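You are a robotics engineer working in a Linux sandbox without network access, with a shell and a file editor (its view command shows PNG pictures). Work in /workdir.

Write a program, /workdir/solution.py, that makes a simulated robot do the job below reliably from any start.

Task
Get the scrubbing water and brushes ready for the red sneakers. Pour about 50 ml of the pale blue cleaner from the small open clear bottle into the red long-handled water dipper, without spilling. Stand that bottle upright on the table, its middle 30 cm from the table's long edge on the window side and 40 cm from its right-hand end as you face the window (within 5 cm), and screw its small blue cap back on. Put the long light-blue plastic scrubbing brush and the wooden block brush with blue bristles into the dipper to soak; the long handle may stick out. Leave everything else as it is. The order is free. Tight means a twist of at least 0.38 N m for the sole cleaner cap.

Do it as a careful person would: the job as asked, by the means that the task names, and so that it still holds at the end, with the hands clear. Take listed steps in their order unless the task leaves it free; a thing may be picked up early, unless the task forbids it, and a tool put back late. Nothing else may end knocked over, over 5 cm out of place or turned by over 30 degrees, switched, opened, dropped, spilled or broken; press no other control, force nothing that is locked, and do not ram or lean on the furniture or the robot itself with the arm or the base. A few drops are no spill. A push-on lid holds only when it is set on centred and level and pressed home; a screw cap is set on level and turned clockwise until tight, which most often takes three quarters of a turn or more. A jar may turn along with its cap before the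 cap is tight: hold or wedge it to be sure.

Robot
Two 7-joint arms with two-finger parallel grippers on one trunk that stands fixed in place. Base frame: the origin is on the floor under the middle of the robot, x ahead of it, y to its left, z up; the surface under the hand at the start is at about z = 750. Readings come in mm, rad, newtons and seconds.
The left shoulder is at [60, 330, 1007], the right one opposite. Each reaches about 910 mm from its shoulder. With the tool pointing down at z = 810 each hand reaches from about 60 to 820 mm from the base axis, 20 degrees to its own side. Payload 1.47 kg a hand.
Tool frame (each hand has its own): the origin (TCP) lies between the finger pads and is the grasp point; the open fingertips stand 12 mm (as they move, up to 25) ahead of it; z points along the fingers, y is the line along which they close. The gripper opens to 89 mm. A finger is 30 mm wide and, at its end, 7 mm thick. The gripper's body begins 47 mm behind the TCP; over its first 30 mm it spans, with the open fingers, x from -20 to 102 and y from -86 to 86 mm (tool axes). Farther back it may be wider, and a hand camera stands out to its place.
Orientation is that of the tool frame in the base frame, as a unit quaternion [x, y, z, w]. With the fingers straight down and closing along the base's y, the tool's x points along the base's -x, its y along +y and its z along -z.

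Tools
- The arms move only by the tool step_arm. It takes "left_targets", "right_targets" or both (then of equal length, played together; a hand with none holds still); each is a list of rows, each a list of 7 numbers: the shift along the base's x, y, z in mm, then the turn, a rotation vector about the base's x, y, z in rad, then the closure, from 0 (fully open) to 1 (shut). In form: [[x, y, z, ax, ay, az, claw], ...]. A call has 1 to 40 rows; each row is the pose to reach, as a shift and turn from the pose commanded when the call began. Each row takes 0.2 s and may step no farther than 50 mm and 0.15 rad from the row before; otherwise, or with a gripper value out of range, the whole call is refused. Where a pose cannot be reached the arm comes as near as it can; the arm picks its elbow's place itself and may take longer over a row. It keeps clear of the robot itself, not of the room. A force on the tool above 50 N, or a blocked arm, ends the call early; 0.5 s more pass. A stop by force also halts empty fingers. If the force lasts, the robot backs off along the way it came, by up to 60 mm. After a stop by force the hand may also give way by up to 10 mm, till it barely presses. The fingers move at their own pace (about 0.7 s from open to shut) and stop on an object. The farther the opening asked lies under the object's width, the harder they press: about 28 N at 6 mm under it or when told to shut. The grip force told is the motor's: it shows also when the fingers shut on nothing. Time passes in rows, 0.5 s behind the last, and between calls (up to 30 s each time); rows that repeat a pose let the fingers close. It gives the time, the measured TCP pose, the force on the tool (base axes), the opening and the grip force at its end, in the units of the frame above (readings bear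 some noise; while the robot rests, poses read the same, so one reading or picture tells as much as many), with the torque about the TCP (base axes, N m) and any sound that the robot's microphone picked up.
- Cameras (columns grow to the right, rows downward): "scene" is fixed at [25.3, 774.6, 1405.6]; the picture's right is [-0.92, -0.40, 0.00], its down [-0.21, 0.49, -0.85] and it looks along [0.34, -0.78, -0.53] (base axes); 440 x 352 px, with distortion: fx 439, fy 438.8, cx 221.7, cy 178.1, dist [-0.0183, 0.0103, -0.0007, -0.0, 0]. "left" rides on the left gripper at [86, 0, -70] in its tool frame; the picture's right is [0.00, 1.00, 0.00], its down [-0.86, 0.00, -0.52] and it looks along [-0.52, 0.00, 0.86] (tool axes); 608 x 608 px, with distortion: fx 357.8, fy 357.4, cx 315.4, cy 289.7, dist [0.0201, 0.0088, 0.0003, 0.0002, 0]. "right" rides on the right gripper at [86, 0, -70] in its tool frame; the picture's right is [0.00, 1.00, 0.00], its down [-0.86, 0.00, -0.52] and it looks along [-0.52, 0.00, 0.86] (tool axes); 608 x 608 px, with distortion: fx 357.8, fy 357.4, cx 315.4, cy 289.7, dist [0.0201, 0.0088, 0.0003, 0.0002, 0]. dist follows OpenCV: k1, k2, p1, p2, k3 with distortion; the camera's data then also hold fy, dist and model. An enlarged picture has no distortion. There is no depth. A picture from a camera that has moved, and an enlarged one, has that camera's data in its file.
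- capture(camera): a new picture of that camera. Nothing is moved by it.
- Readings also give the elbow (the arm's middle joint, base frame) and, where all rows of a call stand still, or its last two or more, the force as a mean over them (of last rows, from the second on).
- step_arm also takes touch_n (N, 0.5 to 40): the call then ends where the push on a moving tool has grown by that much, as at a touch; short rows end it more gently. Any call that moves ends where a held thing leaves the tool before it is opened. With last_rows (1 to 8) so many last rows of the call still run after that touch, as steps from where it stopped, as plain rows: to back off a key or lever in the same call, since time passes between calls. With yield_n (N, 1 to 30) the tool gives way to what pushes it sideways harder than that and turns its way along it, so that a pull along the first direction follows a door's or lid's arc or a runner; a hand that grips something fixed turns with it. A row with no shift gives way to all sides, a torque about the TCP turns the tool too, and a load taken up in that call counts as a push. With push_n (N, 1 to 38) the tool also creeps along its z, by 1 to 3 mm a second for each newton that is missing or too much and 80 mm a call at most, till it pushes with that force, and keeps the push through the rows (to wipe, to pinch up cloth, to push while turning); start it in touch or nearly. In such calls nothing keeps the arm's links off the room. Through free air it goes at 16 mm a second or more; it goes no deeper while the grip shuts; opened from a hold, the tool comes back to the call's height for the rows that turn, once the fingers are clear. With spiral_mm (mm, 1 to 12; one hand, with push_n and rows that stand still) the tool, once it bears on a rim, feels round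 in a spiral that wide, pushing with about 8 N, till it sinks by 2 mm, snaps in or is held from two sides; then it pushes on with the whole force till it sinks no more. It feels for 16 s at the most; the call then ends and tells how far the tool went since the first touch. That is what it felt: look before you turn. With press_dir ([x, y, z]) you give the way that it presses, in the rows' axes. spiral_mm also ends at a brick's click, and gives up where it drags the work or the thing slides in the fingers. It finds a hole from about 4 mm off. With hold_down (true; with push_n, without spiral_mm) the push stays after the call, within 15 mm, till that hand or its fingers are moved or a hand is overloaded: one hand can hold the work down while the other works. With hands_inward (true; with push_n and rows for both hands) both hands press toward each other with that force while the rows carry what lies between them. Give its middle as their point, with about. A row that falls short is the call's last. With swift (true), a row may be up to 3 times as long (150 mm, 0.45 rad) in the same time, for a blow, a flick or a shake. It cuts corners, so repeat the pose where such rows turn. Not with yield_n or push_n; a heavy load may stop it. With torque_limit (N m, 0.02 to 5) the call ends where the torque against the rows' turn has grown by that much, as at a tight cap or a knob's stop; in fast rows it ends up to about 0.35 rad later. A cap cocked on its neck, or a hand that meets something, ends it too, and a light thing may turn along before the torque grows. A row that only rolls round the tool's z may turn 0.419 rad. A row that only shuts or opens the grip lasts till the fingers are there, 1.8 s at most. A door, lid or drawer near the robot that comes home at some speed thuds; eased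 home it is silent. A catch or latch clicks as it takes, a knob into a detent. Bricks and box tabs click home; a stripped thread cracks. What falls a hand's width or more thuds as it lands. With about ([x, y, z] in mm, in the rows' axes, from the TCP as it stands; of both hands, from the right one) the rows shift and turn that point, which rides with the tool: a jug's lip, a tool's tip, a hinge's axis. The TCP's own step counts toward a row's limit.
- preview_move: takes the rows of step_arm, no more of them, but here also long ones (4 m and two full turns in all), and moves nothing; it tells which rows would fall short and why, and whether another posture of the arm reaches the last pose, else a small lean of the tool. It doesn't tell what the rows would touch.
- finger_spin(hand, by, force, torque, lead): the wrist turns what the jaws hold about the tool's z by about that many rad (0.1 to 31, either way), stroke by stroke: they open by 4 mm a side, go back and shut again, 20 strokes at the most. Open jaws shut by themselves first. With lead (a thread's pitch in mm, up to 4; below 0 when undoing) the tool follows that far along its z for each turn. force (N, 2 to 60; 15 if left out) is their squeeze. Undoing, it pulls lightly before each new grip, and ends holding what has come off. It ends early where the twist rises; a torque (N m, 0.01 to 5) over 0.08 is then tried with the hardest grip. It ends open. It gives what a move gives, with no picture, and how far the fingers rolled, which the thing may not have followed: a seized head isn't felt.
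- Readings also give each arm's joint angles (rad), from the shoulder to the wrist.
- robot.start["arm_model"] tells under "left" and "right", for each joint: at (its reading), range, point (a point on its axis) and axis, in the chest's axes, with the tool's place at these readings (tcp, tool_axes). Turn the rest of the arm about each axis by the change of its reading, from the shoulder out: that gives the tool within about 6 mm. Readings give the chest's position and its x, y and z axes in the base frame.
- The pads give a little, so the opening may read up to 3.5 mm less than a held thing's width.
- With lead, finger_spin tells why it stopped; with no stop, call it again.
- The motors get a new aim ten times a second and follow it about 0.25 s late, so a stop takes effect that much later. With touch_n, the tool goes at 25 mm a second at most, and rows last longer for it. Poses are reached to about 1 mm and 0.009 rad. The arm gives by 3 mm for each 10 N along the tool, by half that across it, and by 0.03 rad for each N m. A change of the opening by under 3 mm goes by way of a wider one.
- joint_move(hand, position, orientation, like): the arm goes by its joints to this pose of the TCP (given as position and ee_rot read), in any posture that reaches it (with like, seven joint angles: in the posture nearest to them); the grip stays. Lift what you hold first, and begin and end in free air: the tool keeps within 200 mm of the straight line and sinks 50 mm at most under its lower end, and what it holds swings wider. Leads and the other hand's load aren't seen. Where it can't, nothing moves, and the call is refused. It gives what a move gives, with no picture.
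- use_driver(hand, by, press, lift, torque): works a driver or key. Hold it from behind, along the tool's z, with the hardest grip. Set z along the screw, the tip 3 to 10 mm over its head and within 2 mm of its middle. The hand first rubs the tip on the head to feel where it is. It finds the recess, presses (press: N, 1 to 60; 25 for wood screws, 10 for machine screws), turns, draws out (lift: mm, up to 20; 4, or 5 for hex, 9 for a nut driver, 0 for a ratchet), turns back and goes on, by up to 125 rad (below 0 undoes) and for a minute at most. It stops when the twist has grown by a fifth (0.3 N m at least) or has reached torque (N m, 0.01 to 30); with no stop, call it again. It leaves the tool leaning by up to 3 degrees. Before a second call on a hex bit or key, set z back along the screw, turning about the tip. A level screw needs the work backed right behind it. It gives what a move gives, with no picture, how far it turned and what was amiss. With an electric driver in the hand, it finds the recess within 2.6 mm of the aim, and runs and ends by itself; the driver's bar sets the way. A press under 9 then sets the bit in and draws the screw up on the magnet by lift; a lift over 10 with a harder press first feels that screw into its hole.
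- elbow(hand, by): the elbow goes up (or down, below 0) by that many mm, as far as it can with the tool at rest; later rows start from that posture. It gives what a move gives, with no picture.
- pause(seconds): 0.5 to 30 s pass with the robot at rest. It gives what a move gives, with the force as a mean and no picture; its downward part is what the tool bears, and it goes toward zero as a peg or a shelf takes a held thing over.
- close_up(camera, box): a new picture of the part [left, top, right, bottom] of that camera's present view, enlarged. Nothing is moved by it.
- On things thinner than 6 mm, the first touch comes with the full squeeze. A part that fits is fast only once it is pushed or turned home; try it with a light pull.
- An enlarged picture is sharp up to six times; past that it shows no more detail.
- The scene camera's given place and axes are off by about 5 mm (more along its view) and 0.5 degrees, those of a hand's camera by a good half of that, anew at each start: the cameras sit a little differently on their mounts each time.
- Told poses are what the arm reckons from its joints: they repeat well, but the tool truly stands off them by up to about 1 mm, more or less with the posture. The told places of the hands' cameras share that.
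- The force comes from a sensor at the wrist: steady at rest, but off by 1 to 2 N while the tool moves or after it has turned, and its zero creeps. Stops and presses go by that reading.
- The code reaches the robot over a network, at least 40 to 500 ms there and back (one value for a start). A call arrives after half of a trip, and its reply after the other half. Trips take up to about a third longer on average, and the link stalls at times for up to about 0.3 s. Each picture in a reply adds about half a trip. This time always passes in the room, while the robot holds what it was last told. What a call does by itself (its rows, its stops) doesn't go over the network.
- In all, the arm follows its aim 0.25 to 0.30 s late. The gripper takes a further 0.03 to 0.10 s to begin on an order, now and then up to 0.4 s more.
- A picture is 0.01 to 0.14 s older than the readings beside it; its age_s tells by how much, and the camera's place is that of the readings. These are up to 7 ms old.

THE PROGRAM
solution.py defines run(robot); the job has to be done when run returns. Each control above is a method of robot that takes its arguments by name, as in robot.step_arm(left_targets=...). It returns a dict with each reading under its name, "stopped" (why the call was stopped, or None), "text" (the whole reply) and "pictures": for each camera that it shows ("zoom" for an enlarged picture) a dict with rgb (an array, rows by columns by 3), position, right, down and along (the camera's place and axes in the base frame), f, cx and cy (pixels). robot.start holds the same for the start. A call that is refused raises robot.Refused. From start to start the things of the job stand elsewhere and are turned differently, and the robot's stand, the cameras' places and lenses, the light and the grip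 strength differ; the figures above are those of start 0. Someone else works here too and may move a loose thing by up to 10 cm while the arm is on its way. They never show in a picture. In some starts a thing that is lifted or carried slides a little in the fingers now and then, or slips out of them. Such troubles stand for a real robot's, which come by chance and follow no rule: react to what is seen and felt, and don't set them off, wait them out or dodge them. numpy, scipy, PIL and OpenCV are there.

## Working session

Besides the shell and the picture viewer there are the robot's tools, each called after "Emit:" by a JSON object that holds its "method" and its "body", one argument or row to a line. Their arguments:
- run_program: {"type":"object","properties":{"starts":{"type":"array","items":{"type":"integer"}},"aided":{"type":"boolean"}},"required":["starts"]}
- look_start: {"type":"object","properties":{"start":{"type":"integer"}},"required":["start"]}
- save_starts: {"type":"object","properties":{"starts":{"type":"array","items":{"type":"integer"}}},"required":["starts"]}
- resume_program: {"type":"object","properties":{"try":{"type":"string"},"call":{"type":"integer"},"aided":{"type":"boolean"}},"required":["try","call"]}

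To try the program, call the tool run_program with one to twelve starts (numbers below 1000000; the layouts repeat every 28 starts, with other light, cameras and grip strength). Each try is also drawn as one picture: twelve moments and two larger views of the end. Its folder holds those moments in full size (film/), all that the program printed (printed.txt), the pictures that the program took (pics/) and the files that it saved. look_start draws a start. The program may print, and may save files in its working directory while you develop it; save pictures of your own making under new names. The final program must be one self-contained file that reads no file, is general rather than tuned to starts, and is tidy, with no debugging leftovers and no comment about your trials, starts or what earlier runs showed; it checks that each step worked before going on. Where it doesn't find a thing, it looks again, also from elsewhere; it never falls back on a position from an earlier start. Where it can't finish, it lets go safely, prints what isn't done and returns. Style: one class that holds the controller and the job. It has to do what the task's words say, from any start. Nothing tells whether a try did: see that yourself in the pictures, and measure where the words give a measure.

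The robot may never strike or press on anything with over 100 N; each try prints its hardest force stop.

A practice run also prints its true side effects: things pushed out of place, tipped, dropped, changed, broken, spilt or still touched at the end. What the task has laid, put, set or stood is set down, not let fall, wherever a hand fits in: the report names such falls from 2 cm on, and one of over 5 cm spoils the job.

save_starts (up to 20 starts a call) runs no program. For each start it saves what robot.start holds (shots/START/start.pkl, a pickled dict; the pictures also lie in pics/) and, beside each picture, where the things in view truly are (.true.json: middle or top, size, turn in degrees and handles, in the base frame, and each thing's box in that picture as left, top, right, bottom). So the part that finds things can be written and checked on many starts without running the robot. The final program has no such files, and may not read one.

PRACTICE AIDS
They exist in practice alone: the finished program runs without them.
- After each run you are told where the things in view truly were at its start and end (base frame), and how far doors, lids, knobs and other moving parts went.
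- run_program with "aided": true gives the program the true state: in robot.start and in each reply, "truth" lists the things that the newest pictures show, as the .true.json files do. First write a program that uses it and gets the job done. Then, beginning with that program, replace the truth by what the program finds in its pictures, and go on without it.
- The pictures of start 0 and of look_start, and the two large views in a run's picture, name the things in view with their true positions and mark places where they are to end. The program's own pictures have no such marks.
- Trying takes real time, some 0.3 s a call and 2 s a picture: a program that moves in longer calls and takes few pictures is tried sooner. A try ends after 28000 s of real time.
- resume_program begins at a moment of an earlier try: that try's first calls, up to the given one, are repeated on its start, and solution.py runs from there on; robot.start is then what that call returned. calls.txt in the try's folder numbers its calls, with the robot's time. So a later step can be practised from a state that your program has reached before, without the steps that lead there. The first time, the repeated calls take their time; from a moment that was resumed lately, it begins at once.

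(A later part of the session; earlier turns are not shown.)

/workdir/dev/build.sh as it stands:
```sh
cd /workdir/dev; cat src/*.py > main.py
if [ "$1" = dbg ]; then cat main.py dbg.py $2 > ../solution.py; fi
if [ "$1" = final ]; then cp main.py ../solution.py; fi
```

```bash
cd /workdir/dev; sed -n 1,400p src/d_job.py
```

```text
# ---------------------------------------------------------------- the robot and its job

class Job:
    """Controls both arms and does the job. A step that goes amiss raises RuntimeError and is tried anew."""

    def __init__(self, robot):
        self.robot = robot
        self.state = robot.start
        self.arms = {hand: read_arm(robot.start, hand) for hand in LOOKOUTS}
        self.closure = {hand: 0.0 for hand in LOOKOUTS}
        self.load = {hand: None for hand in LOOKOUTS}
        self.cramped = {hand: False for hand in LOOKOUTS}
        self.things = {}
        self.clutter = np.zeros(GRID.shape[:3], bool)
        self.goal = None
        self.full_volume = None
        self.cap_rest = None
        self.cap_turn = 0.0

    # ------------------------------------------------------------ moving

    def pose(self, hand):
        return np.array(self.state[f"{hand}_position"], float), Rotation.from_quat(self.state[f"{hand}_ee_rot"]).as_matrix()

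    def nearer_hand(self, point):
        return min(self.arms, key=lambda hand: apart(self.arms[hand]["links"][0], point))

    @staticmethod
    def other(hand):
        return "left" if hand == "right" else "right"

    def rows(self, hand, poses):
        position, axes = self.pose(hand)
        return [[*map(float, p - position), *map(float, Rotation.from_matrix(a @ axes.T).as_rotvec()), self.closure[hand]]
                for p, a in poses]

    def step(self, hand, rows, **options):
        """Runs rows and tells whether a touch or twist that was asked for ended them."""
        self.state = self.robot.step_arm(**{f"{hand}_targets": rows}, **options)
        stopped, load = self.state["stopped"], self.load[hand]
        if load and self.state[f"{hand}_width"] < load["width"] / 2:
            self.load[hand] = None
            self.things.pop(load["name"], None)
            raise RuntimeError(f"the {load['name']} slipped out of the {hand} hand")
        if stopped and "asked" not in stopped:
            raise RuntimeError(stopped)
        return bool(stopped)

    def move(self, hand, *poses, stride=45.0, turn=7.5, **options):
        """Goes straight from pose to pose, by at most that stride and turn in a row; tells of a touch.

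        On a cramped route the hand feels its way, and any touch that was not asked for is a mishap.
        """
        if self.cramped[hand] and not options:
            if self.move(hand, *poses, stride=stride, turn=turn, touch_n=8):
                raise RuntimeError(f"the {hand} hand met something on its way")
            return False
        way, start = [], self.pose(hand)
        for end in poses:
            count = int(max(np.linalg.norm(end[0] - start[0]) / stride, angle_between(start[1], end[1]) / turn)) + 1
            way += zip(*between(start, end, np.arange(1, count + 1) / count))
            start = end
        while way:
            part = list(itertools.takewhile(lambda pose: angle_between(self.pose(hand)[1], pose[1]) < 170, way[:40]))
            way = way[len(part):]
            if self.step(hand, self.rows(hand, part), **options):
                return True
            position, axes = self.pose(hand)
            if np.linalg.norm(position - part[-1][0]) > 8 or angle_between(axes, part[-1][1]) > 4:
                raise RuntimeError(f"the {hand} hand fell short of its aim")
        return False

    def grip(self, hand, opening):
        self.closure[hand] = float(1 - opening / FULL_OPENING)
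        self.step(hand, self.rows(hand, [self.pose(hand)]))

    def take(self, hand, name, widths, pose):
        """Shuts the fingers on a thing that has that foot and those axes, and notes how it sits in the hand."""
        self.grip(hand, 0)
        width = self.state[f"{hand}_width"]
        if not widths[0] < width < widths[1]:
            self.grip(hand, min(max(width, widths[1]) + 12, FULL_OPENING))
            raise RuntimeError(f"the grip on the {name} is {width:.0f} mm wide")
        position, axes = self.pose(hand)
        seat = axes.T @ (pose[0] - position), axes.T @ pose[1]
        self.load[hand] = {"name": name, "width": width, "rest": (position, axes), "first seat": seat, "seat": seat}

    def let_go(self, hand, opening):
        self.load[hand] = None
        self.grip(hand, opening)

    def held_pose(self, hand, seat="seat"):
        """The foot and axes of what the hand holds."""
        (position, axes), (foot, thing_axes) = self.pose(hand), self.load[hand][seat]
        return position + axes @ foot, axes @ thing_axes

    @staticmethod
    def tool_for(seat, foot, axes):
        """The tool pose that gives a thing which sits so in the hand that foot and those axes."""
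        tool = axes @ seat[1].T
        return foot - tool @ seat[0], tool

    def reach_down(self, hand, grasp):
        """Lowers the open fingers round a thing, feeling for what may be in their way."""
        self.move(hand, raised(grasp, 45), stride=25)
        if self.move(hand, grasp, stride=5, touch_n=10) and self.pose(hand)[0][2] > grasp[0][2] + 3:
            raise RuntimeError(f"the {hand} hand met something on its way down")

    def set_down(self, hand, pose):
        """Lowers the load toward a pose at which it should stand, until it is felt to."""
        for _ in range(3):
            if not self.move(hand, raised(pose, -12), stride=3, touch_n=3):
                raise RuntimeError(f"the {self.load[hand]['name']} met nothing to stand on")
            if self.pose(hand)[0][2] < pose[0][2] + 3:
                break

    def rise(self, hand):
        if self.pose(hand)[0][2] < TABLE + HIGH - 25:
            self.move(hand, at_height(self.pose(hand), HIGH))

    def clear_hand(self, hand):
        """Puts what the hand holds back where it last rested, lets go and rises."""
        load = self.load[hand]
        if load and np.linalg.norm(self.pose(hand)[0] - load["rest"][0]) > 10:
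            self.rise(hand)
            self.move(hand, at_height(load["rest"], HIGH), raised(load["rest"], 80), stride=30, turn=6)
            self.set_down(hand, load["rest"])
        if load:
            self.let_go(hand, load["width"] * 1.6)
        position, axes = self.pose(hand)
        if axes[2, 2] > -0.6 and "bottle" in self.things and apart(position, self.things["bottle"]["at"]) < 50:
            self.move(hand, backed_off((position, axes), 110), stride=20)
        self.rise(hand)
        self.grip(hand, FULL_OPENING)

    def room(self, without):
        """How far each cell of the grid is from the clutter and from the job's things but one."""
        solid = self.clutter.copy()
        for name, thing in self.things.items():
            if name != without:
                solid |= footprint(name, thing, 0) & (GRID[..., 2] < TABLE + SIZE[name][2])
        return (ndimage.distance_transform_edt(~np.pad(solid, ((0, 0), (0, 0), (0, 9)))) - 0.3) * CELL

    def in_reach(self, hand, poses):
        return "every row is in reach" in self.robot.preview_move(**{f"{hand}_targets": self.rows(hand, poses)})["text"]

    def choose(self, hand, options, route, opening, without=None):
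        """Picks from options, which map to their costs, the one whose route(*option) suits the arm best.

        The hand ends at that route's first pose: straight if it holds something, else by its joints.
        """
        arm, keys, loaded = self.arms[hand], list(options), self.load[hand] is not None
        routes = [[self.pose(hand)] * loaded + route(*key) for key in keys]
        present = np.array([self.state[f"{hand}_joint angles"]])
        seeds = [present if loaded else seed_postures(arm, poses[0][0]) for poses in routes]
        costs, postures = rate_routes(arm, routes, seeds, opening, self.room(without))
        costs += list(options.values())
        for index in np.argsort(costs)[:8]:
            poses = routes[index]
            if not loaded:
                self.rise(hand)
                try:
                    self.state = self.robot.joint_move(hand=hand, position=poses[0][0].tolist(), like=postures[index].tolist(),
                                                       orientation=Rotation.from_matrix(poses[0][1]).as_quat().tolist())
                except self.robot.Refused:
                    continue
                if self.state["stopped"]:
                    raise RuntimeError(self.state["stopped"])
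            if len(poses) == 1 or self.in_reach(hand, poses[1:]):
                self.cramped[hand] = costs[index] > 30
                if loaded:
                    self.move(hand, poses[1], stride=30, turn=6)
                return keys[index]
        raise RuntimeError(f"the {hand} arm finds no way to its work")

    def go_to(self, hand, place, azimuth, pitch=59):
        """Brings the hand high over a place, its camera looking down."""
        def route(swing):
            return [(on_table(place) + UP * 400, frame(azimuth + swing, pitch))]

        position, axes = self.pose(hand)
        if np.linalg.norm(position - route(0)[0][0]) > 10 or angle_between(axes, route(0)[0][1]) > 25:
            self.choose(hand, {(0,): 0, (-20,): 5, (20,): 5}, route, FULL_OPENING)

    def rest(self, hand):
        self.go_to(hand, *LOOKOUTS[hand][-1])

    # ------------------------------------------------------------ looking

    def look(self, hand):
        """The hand camera's picture, prepared, with where the hand's own parts are and the things were last."""
        position, axes = self.pose(hand)
        spheres = hand_spheres(self.state[f"{hand}_width"])
        spheres[:, :3] = position + spheres[:, :3] @ axes.T
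        return {**prepare(self.robot.capture(camera=hand)["pictures"][hand]), "hand": spheres,
                "expected": {name: thing["at"] for name, thing in self.things.items()}}

    def survey(self, wanted):
        """Finds the things, the clutter and the bottle's place, from more lookouts while any is missing."""
        pictures, sightings = [self.look(hand) for hand in self.arms], {name: [] for name in SEE}
        for lookouts in (LOOKOUTS, SPARE_LOOKOUTS):
            for hand, places in lookouts.items():
                self.rest(self.other(hand))
                for place, azimuth in places:
                    self.go_to(hand, place, azimuth)
                    pictures.append(self.look(hand))
                    for name, see in SEE.items():
                        thing = see(pictures[-1])
                        if thing:
                            sightings[name].append((apart(thing["at"], place) - 400 * thing.get("share", 1), thing))
                self.rest(hand)
            for picture in pictures:
                picture["bare"] = bare_table(picture)
            corner = see_table_corner(pictures) if self.goal is None else None
            if corner:
                self.goal = corner[0] - heading(corner[1]) * FROM_WINDOW_EDGE + heading(corner[1] + 90) * FROM_RIGHT_END
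            if self.goal is not None and all(sightings[name] for name in wanted):
                break
        if self.goal is None:
            raise RuntimeError("the table's edges are not to be seen")
        self.things = {name: min(seen, key=lambda sighting: sighting[0])[1] for name, seen in sightings.items() if seen}
        self.clutter = carve_clutter(pictures)
        for name, thing in self.things.items():
            self.clutter &= ~footprint(name, thing, 18)

    def where(self, name):
        if name not in self.things:
            raise RuntimeError(f"the {name} is not to be seen")
        return self.things[name]

    def still_there(self, name, picture):
        """Notes where the picture shows a thing, and tells whether that is where it was thought to be."""
        before, now = self.where(name), SEE[name](picture)
        if now is None:
            raise RuntimeError(f"the {name} is not where it was")
        if name == "block brush":
            now["azimuth"] = before["azimuth"] + (now["azimuth"] - before["azimuth"] + 90) % 180 - 90
        self.things[name] = now
        swing = (now.get("azimuth", 0) - before.get("azimuth", 0) + 180) % 360 - 180
        return apart(before["at"], now["at"]) < 20 and abs(swing) < 20

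    def approach(self, hand, name, options, route, opening):
        """Follows the best route to its third pose, looking at the thing on the way; plans anew if it has moved.

        Gives the option taken and the last picture.
        """
        for _ in range(4):
            option = self.choose(hand, options, route, opening, without=name)
            self.closure[hand] = float(1 - opening / FULL_OPENING)
            for stop in (1, 2):
                self.move(hand, route(*option)[stop])
                picture = self.look(hand)
                if not self.still_there(name, picture):
                    break
            else:
                return option, picture
        raise RuntimeError(f"the {name} does not stay in one place")

    def watch(self, hand, name):
        """Takes a picture of a thing from above and from the hand's own side, out of the other arm's way."""
        azimuth = -70 if hand == "left" else 70
        self.go_to(hand, self.where(name)["at"] - heading(azimuth) * 210, azimuth, pitch=50)
        return self.look(hand)

    def check_seat(self, hand):
        """Looks at the held bottle or cap, notes how it has slid since it was first looked at, and tells how far."""
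        load = self.load[hand]
        slide, share = see_slide(self.look(hand), load["name"], self.held_pose(hand, "first seat"),
                                 load.get("slide", np.zeros(5)))
        if share < 0.45:
            raise RuntimeError(f"the {load['name']} does not sit well in the fingers")
        load["slide"] = slide
        change = (slide - load.setdefault("first slide", slide)) * [1, 0, 1, 0, 1]
        change[abs(change) < np.repeat(LEAST_SLIDE[load["name"]], (3, 2))] = 0
        load["seat"] = slid(load["first seat"], SIZE[load["name"]][2], change)
        return np.linalg.norm(change)

    # ------------------------------------------------------------ the cleaner

    @staticmethod
    def pouring_pose(dipper, azimuth, tilt):
        """The bottle's foot and axes when it is tilted along an azimuth with its lip over the dipper."""
        axes = turned(UP, azimuth) @ turned([0, 1, 0], tilt)
        lip = (dipper - heading(azimuth) * np.interp(tilt, [0, 70], [60, 35])
               + UP * np.interp(tilt, [0, 50, 70, 85], [CARRY + BOTTLE[-1][1], 205, 170, 155]))
        return lip - axes @ [BOTTLE[-1][0], 0, BOTTLE[-1][1]], axes

    def side_options(self, hand, place, best):
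        """Azimuths for a grip from the side, and their costs: the wrist needs some angle off the arm's own line."""
        outward = azimuth_of(place - self.arms[hand]["links"][0])
        return {(outward + side * swing,): abs(swing - best) / 6 for side in (-1, 1) for swing in range(best - 8, 90, 8)}

    def side_route(self, azimuth):
        """The way from above to a grip on the middle of the standing bottle."""
        grasp = self.where("bottle")["at"] + UP * 50, frame(azimuth, 20)
        near = backed_off(grasp, 100)
        return [at_height(near, HIGH), at_height(near, 160), near, grasp]

    def measure(self, picture):
        level = see_level(picture, self.where("bottle")["foot"])
        if level is None:
            raise RuntimeError("the cleaner's level does not show")
        return bottle_volume(level)

    def lift_bottle(self, hand, azimuth):
        grasp = self.side_route(azimuth)[-1]
        self.move(hand, grasp, stride=20)
        self.take(hand, "bottle", (39, 48), (on_table(self.pose(hand)[0]), turned(UP, azimuth)))
        self.check_seat(hand)
        self.move(hand, raised(grasp, CARRY), stride=25)

    def pour(self, hand, keep):
        """Tilts the held bottle over the dipper until it keeps that many millilitres.

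        Tells whether it did: a bottle that has slid far in the fingers needs a new grip first.
        """
        def tilted(azimuth, tilt):
            return self.tool_for(self.load[hand]["seat"], *self.pouring_pose(self.where("dipper")["at"], azimuth, tilt))

        def route(azimuth):
            return [tilted(azimuth, tilt) for tilt in (0, 25, 50, 70, final + 4, 50, 0)]

        final, present = tilt_to_keep(keep), azimuth_of(self.pose(hand)[1][:, 2])
        dry = tilt_to_keep(self.full_volume) - 14
        options = {(present + swing,): abs(swing) / 100 for swing in range(-90, 91, 10)}
        for _ in range(4):
            if self.check_seat(hand) > 15:
                return False
            azimuth, = self.choose(hand, options, route, SIZE["bottle"][1], without="bottle")
            if self.check_seat(hand) > 15:
                return False
            if self.still_there("dipper", self.look(self.other(hand))):
                self.move(hand, *(tilted(azimuth, tilt) for tilt in np.linspace(0, dry, 14)))
                self.check_seat(hand)
                if self.still_there("dipper", self.look(self.other(hand))):
                    break
                self.move(hand, raised(self.pose(hand), 60))
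        else:
            raise RuntimeError("the dipper does not stay in one place")
        self.move(hand, *(tilted(azimuth, tilt) for tilt in np.linspace(dry, final - 4, 13)))
        with contextlib.suppress(RuntimeError):
            self.check_seat(hand)
        tilts = [*np.linspace(final - 3, final, 4), *[final] * 18, *np.linspace(final - 3, 0, 15)]
        self.move(hand, *(tilted(azimuth, tilt) for tilt in tilts))
        return True

    def stand_bottle(self, hand):
        """Stands the held bottle at its place and backs off; gives the hand's azimuth and a picture of the bottle."""
        def standing(azimuth):
            return self.tool_for(self.load[hand]["seat"], self.goal, turned(UP, azimuth))

        def route(azimuth):
            away = backed_off(standing(azimuth), 100)
            return [raised(standing(azimuth), CARRY), standing(azimuth), away, at_height(away, HIGH)]

        azimuth, = self.choose(hand, self.side_options(hand, self.goal, 32), route, BOTTLE_OPENING, without="bottle")
        self.check_seat(hand)
        self.move(hand, raised(standing(azimuth), 60), stride=30)
        self.check_seat(hand)
        self.set_down(hand, standing(azimuth))
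        self.check_seat(hand)
        foot = self.held_pose(hand)[0]
        if foot[2] > TABLE + 9:
            raise RuntimeError("something lies at the bottle's place")
        self.things["bottle"] = {"at": on_table(foot)}
        self.let_go(hand, BOTTLE_OPENING)
        self.move(hand, self.side_route(azimuth)[2], stride=25)
        picture = self.look(hand)
        if not self.still_there("bottle", picture):
            raise RuntimeError("the bottle is not where it was stood")
        return azimuth, picture

    def pour_cleaner(self):
        """Pours the dose and stands the bottle at its place; reads the level there and adds what is missing."""
        def route(azimuth, swing):
            way = self.side_route(azimuth)
            seat = way[-1][1].T @ (self.where("bottle")["at"] - way[-1][0]), way[-1][1].T @ turned(UP, azimuth)
            pouring = [self.pouring_pose(self.where("dipper")["at"], azimuth + swing, tilt) for tilt in (0, 50, 92)]
            return way + [raised(way[-1], CARRY)] + [self.tool_for(seat, *pose) for pose in pouring]

        hand = self.nearer_hand(self.goal)
        self.still_there("dipper", self.watch(self.other(hand), "dipper"))
        options = {(azimuth, swing): cost + abs(swing) / 100 for swing in (-50, -25, 0, 25, 50)
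                   for (azimuth,), cost in self.side_options(hand, self.where("bottle")["at"], 32).items()}
        (azimuth, _), picture = self.approach(hand, "bottle", options, route, BOTTLE_OPENING)
        self.full_volume = self.full_volume or self.measure(picture)
        keep = self.full_volume - DOSE_ML
        for _ in range(7):
            poured = self.full_volume - self.measure(picture)
            if poured > DOSE_ML - 5:
                print(f"Poured about {poured:.0f} ml of the cleaner.")
                return
            self.lift_bottle(hand, azimuth)
            if self.pour(hand, keep):
                keep -= 4
            azimuth, picture = self.stand_bottle(hand)
        raise RuntimeError("too little cleaner comes out")

    def place_bottle(self):
```

```bash
cd /workdir/dev; sed -n 401,900p src/d_job.py
```

```text
        """Checks that the bottle stands at its place, and takes it there if it does not."""
        hand = self.nearer_hand(self.goal)
        self.still_there("bottle", self.watch(hand, "bottle"))
        place = self.where("bottle")["at"]
        if apart(place, self.goal) > 22:
            options = self.side_options(hand, place, 32)
            (azimuth,), _ = self.approach(hand, "bottle", options, self.side_route, BOTTLE_OPENING)
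            self.lift_bottle(hand, azimuth)
            self.stand_bottle(hand)
            self.rise(hand)

    # ------------------------------------------------------------ the cap

    def over_bottle(self, azimuth):
        return self.where("bottle")["at"] + UP * (CAP_SEAT + 75), frame(azimuth, 90)

    def turn_cap_over(self, hand):
        """Rights a cap that lies hollow side up, by two quarter turns between which it stands on its edge."""
        def holding(azimuth, pitch, height, middle):
            axes = frame(azimuth, pitch)
            return self.where("cap")["at"] + UP * height - axes @ middle, axes

        def quarters(azimuth):
            return [(holding(azimuth, 30, before, middle), holding(azimuth, 120, after, middle))
                    for before, after, middle in ((7, 15, (-9, 0, 22)), (15, 7, (1.5, 0, 24)))]

        def route(azimuth):
            start, end = quarters(azimuth)[0]
            return [at_height(start, HIGH), start, end, at_height(end, HIGH)]

        azimuth, = self.choose(hand, {(azimuth,): 0 for azimuth in range(0, 360, 15)}, route, 52, without="cap")
        for start, end in quarters(azimuth):
            self.move(hand, raised(start, 8), stride=25)
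            self.move(hand, start, stride=2, touch_n=5)
            self.take(hand, "cap", (26, 33), start)
            self.move(hand, raised(start, 15), raised(end, 15))
            self.set_down(hand, end)
            self.let_go(hand, 35)
        self.rise(hand)

    def pick_cap(self, hand, facing):
        """Picks up the cap, pinching it from two sides first so that it sits on the tool's axis."""
        height = 1.5 + fingertip_lead(SIZE["cap"][1])

        def route(azimuth, swing):
            first, second = ((self.where("cap")["at"] + UP * height, frame(a, 90)) for a in (azimuth + swing, azimuth))
            return [at_height(first, HIGH), at_height(first, 170), at_height(first, 75), first, second,
                    raised(second, CARRY), *(self.over_bottle(facing + turn) for turn in (90, 0, -90))]

        options = {(azimuth, swing): 0 if swing else 15 for azimuth in range(-150, 151, 15) for swing in (-90, 0, 90)}
        for _ in range(3):
            (azimuth, swing), _ = self.approach(hand, "cap", options, route, 52)
            if not self.where("cap")["hollow"]:
                break
            self.turn_cap_over(hand)
        else:
            raise RuntimeError("the cap stays hollow side up")
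        first, second, lifted = route(azimuth, swing)[3:6]
        self.reach_down(hand, first)
        self.grip(hand, SIZE["cap"][1] - 3)
        pinched = self.pose(hand)[0]
        self.grip(hand, 46)
        self.move(hand, (pinched, second[1]), turn=8)
        position, ahead = self.pose(hand)[0], heading(azimuth)
        foot = on_table(position + ahead * ((pinched - position) @ ahead))
        self.take(hand, "cap", (26, 33), (foot, turned(UP, azimuth)))
        self.cap_rest = self.pose(hand)
        self.check_seat(hand)
        self.move(hand, lifted, stride=30)

    def centre_on_bottle(self, hand, facing):
        """Finds the bottle's axis from two looks a quarter turn apart, between which the camera's error turns along."""
        for _ in range(4):
            sightings = []
            for turn in (90, 0):
                self.move(hand, self.over_bottle(facing + turn))
                if not self.still_there("bottle", self.look(hand)):
                    break
                sightings.append(self.where("bottle")["at"])
            else:
                first, second = sightings
                self.things["bottle"] = {"at": (first + second + np.cross(UP, first - second)) / 2}
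                return
        raise RuntimeError("the bottle does not stay in one place")

    def feel_rim(self, hand):
        """Presses the held cap on the rim and lifts it again; gives the way to the neck, from where the cap bore."""
        edge, readings = self.held_pose(hand)[0] - self.pose(hand)[0], []
        for lift in (-5, 0, 0, 7, 0, 0):
            self.step(hand, self.rows(hand, [raised(self.pose(hand), lift)] * 2))
            readings.append([self.state[f"{hand}_ft_force"], self.state[f"{hand}_ft_torque"]])
        force, torque = np.mean(readings[:3], axis=0) - np.mean(readings[3:], axis=0)
        return heading(azimuth_of(np.cross(UP, 1000 * torque - np.cross(edge, force))))

    def seat_cap(self, hand, facing):
        """Sets the held cap level on the neck; while it lands on the rim, lifts it and aims nearer to the neck."""
        def seated():
            return self.tool_for(self.load[hand]["seat"], aim, turned(UP, facing))

        aim = self.where("bottle")["at"] + UP * CAP_SEAT
        self.check_seat(hand)
        self.move(hand, raised(seated(), 16), stride=15)
        for _ in range(14):
            self.move(hand, raised(seated(), 11))
            if not self.move(hand, raised(seated(), -5), stride=1.5, touch_n=3):
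                raise RuntimeError("the cap does not meet the bottle")
            self.check_seat(hand)
            if self.held_pose(hand)[0][2] < aim[2] + 3.5:
                self.load[hand]["rest"], self.cap_turn = self.pose(hand), 0.0
                return
            aim = aim + 0.8 * self.feel_rim(hand)
        raise RuntimeError("the cap does not go over the neck")

    def hold_bottle(self, hand):
        """Grips the standing bottle from the side, camera below, under the other hand; gives its azimuth."""
        def route(azimuth):
            grasp = foot + UP * 74 - heading(azimuth) * 8, frame(azimuth, 27, camera_below=True)
            return [at_height(backed_off(grasp, 120), HIGH), backed_off(grasp, 120), backed_off(grasp, 10), grasp]

        foot = self.where("bottle")["at"]
        azimuth, = self.choose(hand, self.side_options(hand, foot, 22), route, BOTTLE_OPENING, without="bottle")
        self.grip(hand, BOTTLE_OPENING)
        for pose, stride in zip(route(azimuth)[1:], (45, 15, 4)):
            self.move(hand, pose, stride=stride)
        self.take(hand, "bottle", (39, 48), (foot, np.eye(3)))
        return azimuth

    def twist_cap(self, hand, start, end, **options):
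        """Turns the cap on the neck to an azimuth, from a new grip at another if the hand is open; tells of a stop."""
        if not self.load[hand]:
            place = self.where("bottle")["at"] + UP * (CAP_SEAT + 23 - min(self.cap_turn, 360) / 90)
            self.move(hand, (place, self.pose(hand)[1]), stride=10)
            self.move(hand, (place, frame(start, 90)), turn=8)
            self.take(hand, "cap", (26, 33), (place, np.eye(3)))
        position, axes = self.pose(hand)
        stopped = self.move(hand, (position, frame(end, 90)), turn=4.5, **options)
        self.cap_turn -= np.degrees(Rotation.from_matrix(self.pose(hand)[1] @ axes.T).as_rotvec()[2])
        return stopped

    def screw_cap(self, hand, azimuth):
        """Turns the cap clockwise until it resists twice running; tells whether that was far enough to be home."""
        stops = 0
        while stops < 2:
            if self.cap_turn > 1080:
                raise RuntimeError("the cap does not get tight")
            limit = TIGHT_NM + (0.1 if self.cap_turn < 600 else 0.02)
            stops = stops + 1 if self.twist_cap(hand, azimuth + 45, azimuth - 45, push_n=4, torque_limit=limit) else 0
            self.let_go(hand, 42)
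        return self.cap_turn > 220

    def unscrew_cap(self, hand, azimuth):
        """Takes off a cap that has jammed askew, so that it can be laid down and picked up anew."""
        while self.cap_turn > -30:
            self.let_go(hand, 42)
            self.twist_cap(hand, azimuth - 45, azimuth + 45)
        self.move(hand, raised(self.pose(hand), 20), stride=3, touch_n=10)
        self.load[hand]["rest"] = self.cap_rest

    def close_bottle(self):
        """Sets the cap on the bottle and screws it tight while the other hand holds the bottle."""
        hand = self.nearer_hand(self.goal)
        holder = self.other(hand)
        picture = self.watch(hand, "bottle")
        self.still_there("bottle", picture)
        facing = azimuth_of(self.where("bottle")["at"] - self.arms[holder]["links"][0]) + 22
        if shows_capped(picture, self.where("bottle")["foot"]):
            self.choose(hand, {(facing,): 0}, lambda a: [at_height(self.over_bottle(a + turn), HIGH) for turn in (90, 0, -90)], 50)
            self.grip(hand, 50)
            self.centre_on_bottle(hand, facing)
        else:
            self.pick_cap(hand, facing)
            self.centre_on_bottle(hand, facing)
            self.seat_cap(hand, facing)
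        azimuth = self.hold_bottle(holder)
        home = self.screw_cap(hand, azimuth)
        if not home:
            self.unscrew_cap(hand, azimuth)
        self.move(hand, raised(self.pose(hand), 70), stride=20)
        self.let_go(holder, BOTTLE_OPENING)
        self.move(holder, backed_off(self.pose(holder), 120), stride=20)
        self.rise(hand)
        self.rest(holder)
        if not home:
            raise RuntimeError("the cap jammed askew")
        picture = self.watch(hand, "bottle")
        self.still_there("bottle", picture)
        if not shows_capped(picture, self.where("bottle")["foot"]):
            raise RuntimeError("the cap is not on the bottle")
        self.things.pop("cap", None)
        print(f"The cap is tight after {self.cap_turn:.0f} degrees.")

    # ------------------------------------------------------------ the brushes

    def look_into_dipper(self, hand):
        """A picture of the dipper from straight above."""
        azimuth = azimuth_of(self.where("dipper")["at"] - self.arms[hand]["links"][0])
        for _ in range(3):
            self.go_to(hand, self.where("dipper")["at"] - heading(azimuth) * 70, azimuth)
            picture = self.look(hand)
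            if self.still_there("dipper", picture):
                break
        return picture

    def bring_to_dipper(self, hand, options, way, opening):
        """Carries a brush to where the dipper shows past it, checks that, and lays it in along way(*option)."""
        def route(*option):
            poses = way(*option)
            azimuth = azimuth_of(poses[0][1][:, 1]) + 90
            lookout = self.where("dipper")["at"] - heading(azimuth) * 50 + UP * 260, frame(azimuth, 85)
            return [lookout, at_height(poses[0], HIGH), *poses]

        for _ in range(4):
            option = self.choose(hand, options, route, opening, without="dipper")
            if self.still_there("dipper", self.look(hand)):
                break
        above, *poses = way(*option)
        self.move(hand, at_height(above, HIGH), above, stride=30)
        self.move(hand, *poses, stride=5, touch_n=3)
        self.let_go(hand, opening)
        self.move(hand, raised(self.pose(hand), 60), stride=12)
        self.rise(hand)

    def lay_block_brush(self, hand):
        """Grips the block brush across its sides and floats it on the water."""
        def route(flip, pitch, shift):
            brush = self.where("block brush")
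            axes = frame(brush["azimuth"] + flip, pitch)
            grasp = brush["at"] + heading(brush["azimuth"]) * shift + UP * 16 - axes[:, 2] * 12, axes
            return [at_height(grasp, HIGH), at_height(grasp, 190), at_height(grasp, 110), grasp, at_height(grasp, 260)]

        def way(azimuth):
            foot = self.where("dipper")["at"] + heading(azimuth + 90) * 10 + UP * (WATER - 9)
            dip = turned([0, 1, 0], max(75 - option[1], 0))
            floating = self.tool_for(self.load[hand]["seat"], foot, turned(UP, azimuth) @ dip)
            return [raised(floating, 90), floating]

        options = {(flip, pitch, shift): abs(pitch - 90) / 3 + abs(shift) / 4
                   for flip in (0, 180) for pitch in (45, 60, 75, 90, 105) for shift in (-35, -20, 0, 20)}
        option, _ = self.approach(hand, "block brush", options, route, 56)
        *_, grasp, lifted = route(*option)
        self.reach_down(hand, grasp)
        brush = self.things.pop("block brush")
        self.take(hand, "block brush", (24, 48), (brush["at"], turned(UP, brush["azimuth"] + option[0])))
        self.move(hand, lifted, stride=30)
        outward = azimuth_of(self.where("dipper")["at"] - self.arms[hand]["links"][0])
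        options = {(outward + swing,): abs(swing) / 10 for swing in range(-30, 31, 15)}
        self.bring_to_dipper(hand, options, way, self.load[hand]["width"] + 10)

    def lay_long_brush(self, hand):
        """Grips the long brush by its shaft and leans it head down in the dipper, nudging the block aside."""
        def route(pitch, back):
            brush = self.where("long brush")
            axes, lookout = frame(brush["azimuth"], pitch), (brush["at"], frame(brush["azimuth"], 70))
            tips = brush["at"] - heading(brush["azimuth"]) * back + UP * (1.5 + 15 * abs(np.cos(np.radians(pitch))))
            grasp = tips - axes[:, 2] * fingertip_lead(22), axes
            return [*(at_height(lookout, height) for height in (HIGH, 220, 160)), raised(grasp, 45), grasp,
                    at_height(grasp, 260)]

        def way(azimuth):
            dipper, axes = self.where("dipper")["at"], turned(UP, azimuth)
            side = -1 if block_offset @ axes[:, 1] > 0 else 1
            return [self.tool_for(self.load[hand]["seat"], dipper + axes @ tip, axes @ turned([0, 1, 0], 52))
                    for tip in ((8, 30 * side, 135), (8, 30 * side, 35), (32, 16 * side, 12))]

        options = {(pitch, back): abs(pitch - 70) / 3 + abs(back - 20) / 4
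                   for pitch in range(50, 91, 10) for back in range(5, 51, 15)}
        option, _ = self.approach(hand, "long brush", options, route, 46)
        *_, grasp, lifted = route(*option)
        self.reach_down(hand, grasp)
        brush = self.things.pop("long brush")
        tip = brush["at"] + heading(brush["azimuth"]) * SIZE["long brush"][0] / 2
        self.take(hand, "long brush", (8, 30), (tip, turned(UP, brush["azimuth"])))
        self.move(hand, lifted, stride=30)
        dipper = self.where("dipper")["at"]
        block = self.things.get("block brush") or {"at": dipper, "azimuth": azimuth_of(dipper - self.arms[hand]["links"][0])}
        block_offset = block["at"] - dipper
        options = {(block["azimuth"] + flip + swing,): abs(swing) / 3 for flip in (0, 180) for swing in range(-45, 46, 15)}
        self.bring_to_dipper(hand, options, way, 36)

    def soak(self, name):
        """Lays a brush into the dipper unless it shows there, and checks that it then does."""
        def soaking(name):
            return see_soaking(picture, name, self.where("dipper")["at"])

        hand = self.nearer_hand(self.things.get(name, self.where("dipper"))["at"])
        self.rest(self.other(hand))
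        picture = self.look_into_dipper(hand)
        if soaking("block brush"):
            self.things["block brush"] = soaking("block brush")
        if not soaking(name):
            {"block brush": self.lay_block_brush, "long brush": self.lay_long_brush}[name](hand)
            picture = self.look_into_dipper(hand)
        if not soaking(name):
            raise RuntimeError(f"the {name} does not show in the dipper")
        print(f"The {name} is in the dipper.")

    # ------------------------------------------------------------ the whole job

    def clear_hands(self):
        for hand in sorted(self.arms, key=lambda hand: -self.pose(hand)[0][2]):
            for _ in range(3):
                with contextlib.suppress(RuntimeError, self.robot.Refused):
                    self.clear_hand(hand)
                    break

    def attempt(self, step, needs):
        """Tries a step; after a mishap clears the hands, surveys the table and tries again. Tells whether it worked."""
        for count in range(5):
            try:
                if count or self.goal is None:
                    self.survey(needs)
                step()
                return True
            except (RuntimeError, self.robot.Refused) as mishap:
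                print(f"Mishap: {mishap}.")
                self.clear_hands()
        return False

    def run(self):
        plan = [("pouring the cleaner", self.pour_cleaner, list(SEE)),
                ("screwing the cap on", self.close_bottle, ["bottle", "cap"]),
                ("soaking the block brush", lambda: self.soak("block brush"), ["dipper", "block brush"]),
                ("soaking the long brush", lambda: self.soak("long brush"), ["dipper", "long brush"]),
                ("standing the bottle at its place", self.place_bottle, ["bottle"])]
        undone = [title for title, step, needs in plan if not self.attempt(step, needs)]
        self.clear_hands()
        print(f"Not done: {'; '.join(undone)}." if undone else "The job is done.")


def run(robot):
    Job(robot).run()
```

```bash
cd /workdir/dev; cat dbg.py; sh build.sh dbg; python -c "import ast;ast.parse(open('../solution.py').read())"; ls /workdir; ls /workdir/runs 2>/dev/null | tail -5
```

```text
# ---- development only
import json as _json, time as _time, traceback as _tb
_N={'sole cleaner bottle':'bottle','sole cleaner cap':'cap','red water dipper':'dipper','blue scrubbing brush':'long','blue-bristled block brush':'block'}
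_LOG=open('trace.txt','w'); _T={}; _PICS=[]
def _log(*a): _LOG.write(' '.join(str(x) for x in a)+'\n'); _LOG.flush()
def _r(v,n=1): return np.round(np.asarray(v,float),n).tolist()
class _Spy:
    def __init__(s,r): s.r=r; s.start=dict(r.start); s.Refused=r.Refused; s.n=0; s.note(r.start)
    def note(s,o):
        for t in o.get('truth',[]):
            k=_N.get(t['name'],t['name']); p=_T.get(k)
            if 'centre' in t and (k in _N.values() or p) and (not p or np.abs(np.subtract(t['centre'],p['centre'])).max()>(0.5 if k in _N.values() else 3) or t.get('tilt')!=p.get('tilt')): _log('      TRUE',k,t['centre'],'yaw',t.get('yaw'),'tilt',t.get('tilt'),t.get('foot_top_z'))
            _T[k]=t
    def __getattr__(s,name):
        def f(**k):
            import sys
            who=[fr.name for fr in _tb.extract_stack() if fr.name not in('f','g','run','step','<lambda>')][-3:]
            try: o=getattr(s.r,name)(**k)
            except s.r.Refused as e: _log('REFUSED',name,who,e); raise
            s.n+=1
            h=k.get('hand') or k.get('camera') or ('left' if 'left_targets' in k else 'right')
            extra=[l for l in o['text'].split('\n') if l.strip() and not l.startswith(('left_','right_','chest','t:','left joints','right joints','stopped'))]
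            if name in('capture','close_up'):
                _log(s.n,'pic',len(_PICS),h,'/'.join(who)); s.note(o); _PICS.append({k:v for k,v in _T.items() if k in _N.values()})
            elif name=='preview_move': _log(s.n,'preview',o['text'][:200].replace('\n',' '))
            else: _log(s.n,o['t'],'/'.join(who),h[0],o[h+'_position'],'F',o[h+'_ft_force'],'T',o[h+'_ft_torque'],'w',o[h+'_width'],o[h+'_finger_force'],'q',_r(o[h+'_joint angles']),('STOP '+o['stopped'][:110]) if o['stopped'] else '',str(extra)[:300] if extra else '')
            return o
        return f
def _wrap(name,show,obj=None):
    f=getattr(obj,name) if obj else globals()[name]
    def g(*a,**k):
        t=_time.process_time(); o=f(*a,**k); _log('    ',name,show(o,*a),'(%.1fs)'%(_time.process_time()-t)); return o
    setattr(obj,name,g) if obj else globals().__setitem__(name,g)
def _th(t): return t and {k:_r(v,2 if k=='share' else 1) for k,v in t.items()}
_wrap('see_slide',lambda o,*a:(a[1],_r(o[0]),_r(o[1],2)))
_wrap('see_level',lambda o,*a:o)
_wrap('rate_routes',lambda o,*a:(_r(np.sort(o[0])[:4]),_r(o[1][o[0].argmin()])))
_wrap('choose',lambda o,*a:_r(o),Job)
_wrap('still_there',lambda o,s,n,*a:(n,o,_th(s.things.get(n))),Job)
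_wrap('survey',lambda o,s,*a:({n:_th(t) for n,t in s.things.items()},s.goal is not None and _r(s.goal)),Job)
_wrap('centre_on_bottle',lambda o,s,*a:_th(s.things['bottle']),Job)
_wrap('see_soaking',lambda o,*a:(a[1],_th(o)))
_wrap('feel_rim',lambda o,s,*a:_r(o,2),Job)
_print=print
def print(*a): _log('  PRINT',*a); _print(*a)
_run=run
def run(robot):
    try: _run(_Spy(robot))
    except Exception: _log(_tb.format_exc()); print(_tb.format_exc()[-300:])
    _json.dump(_PICS,open('log.json','w'))
dev
pics
runs
shots
solution.py
start0
020_start26
020_start30
021_start30
022_start30
023_start26
```

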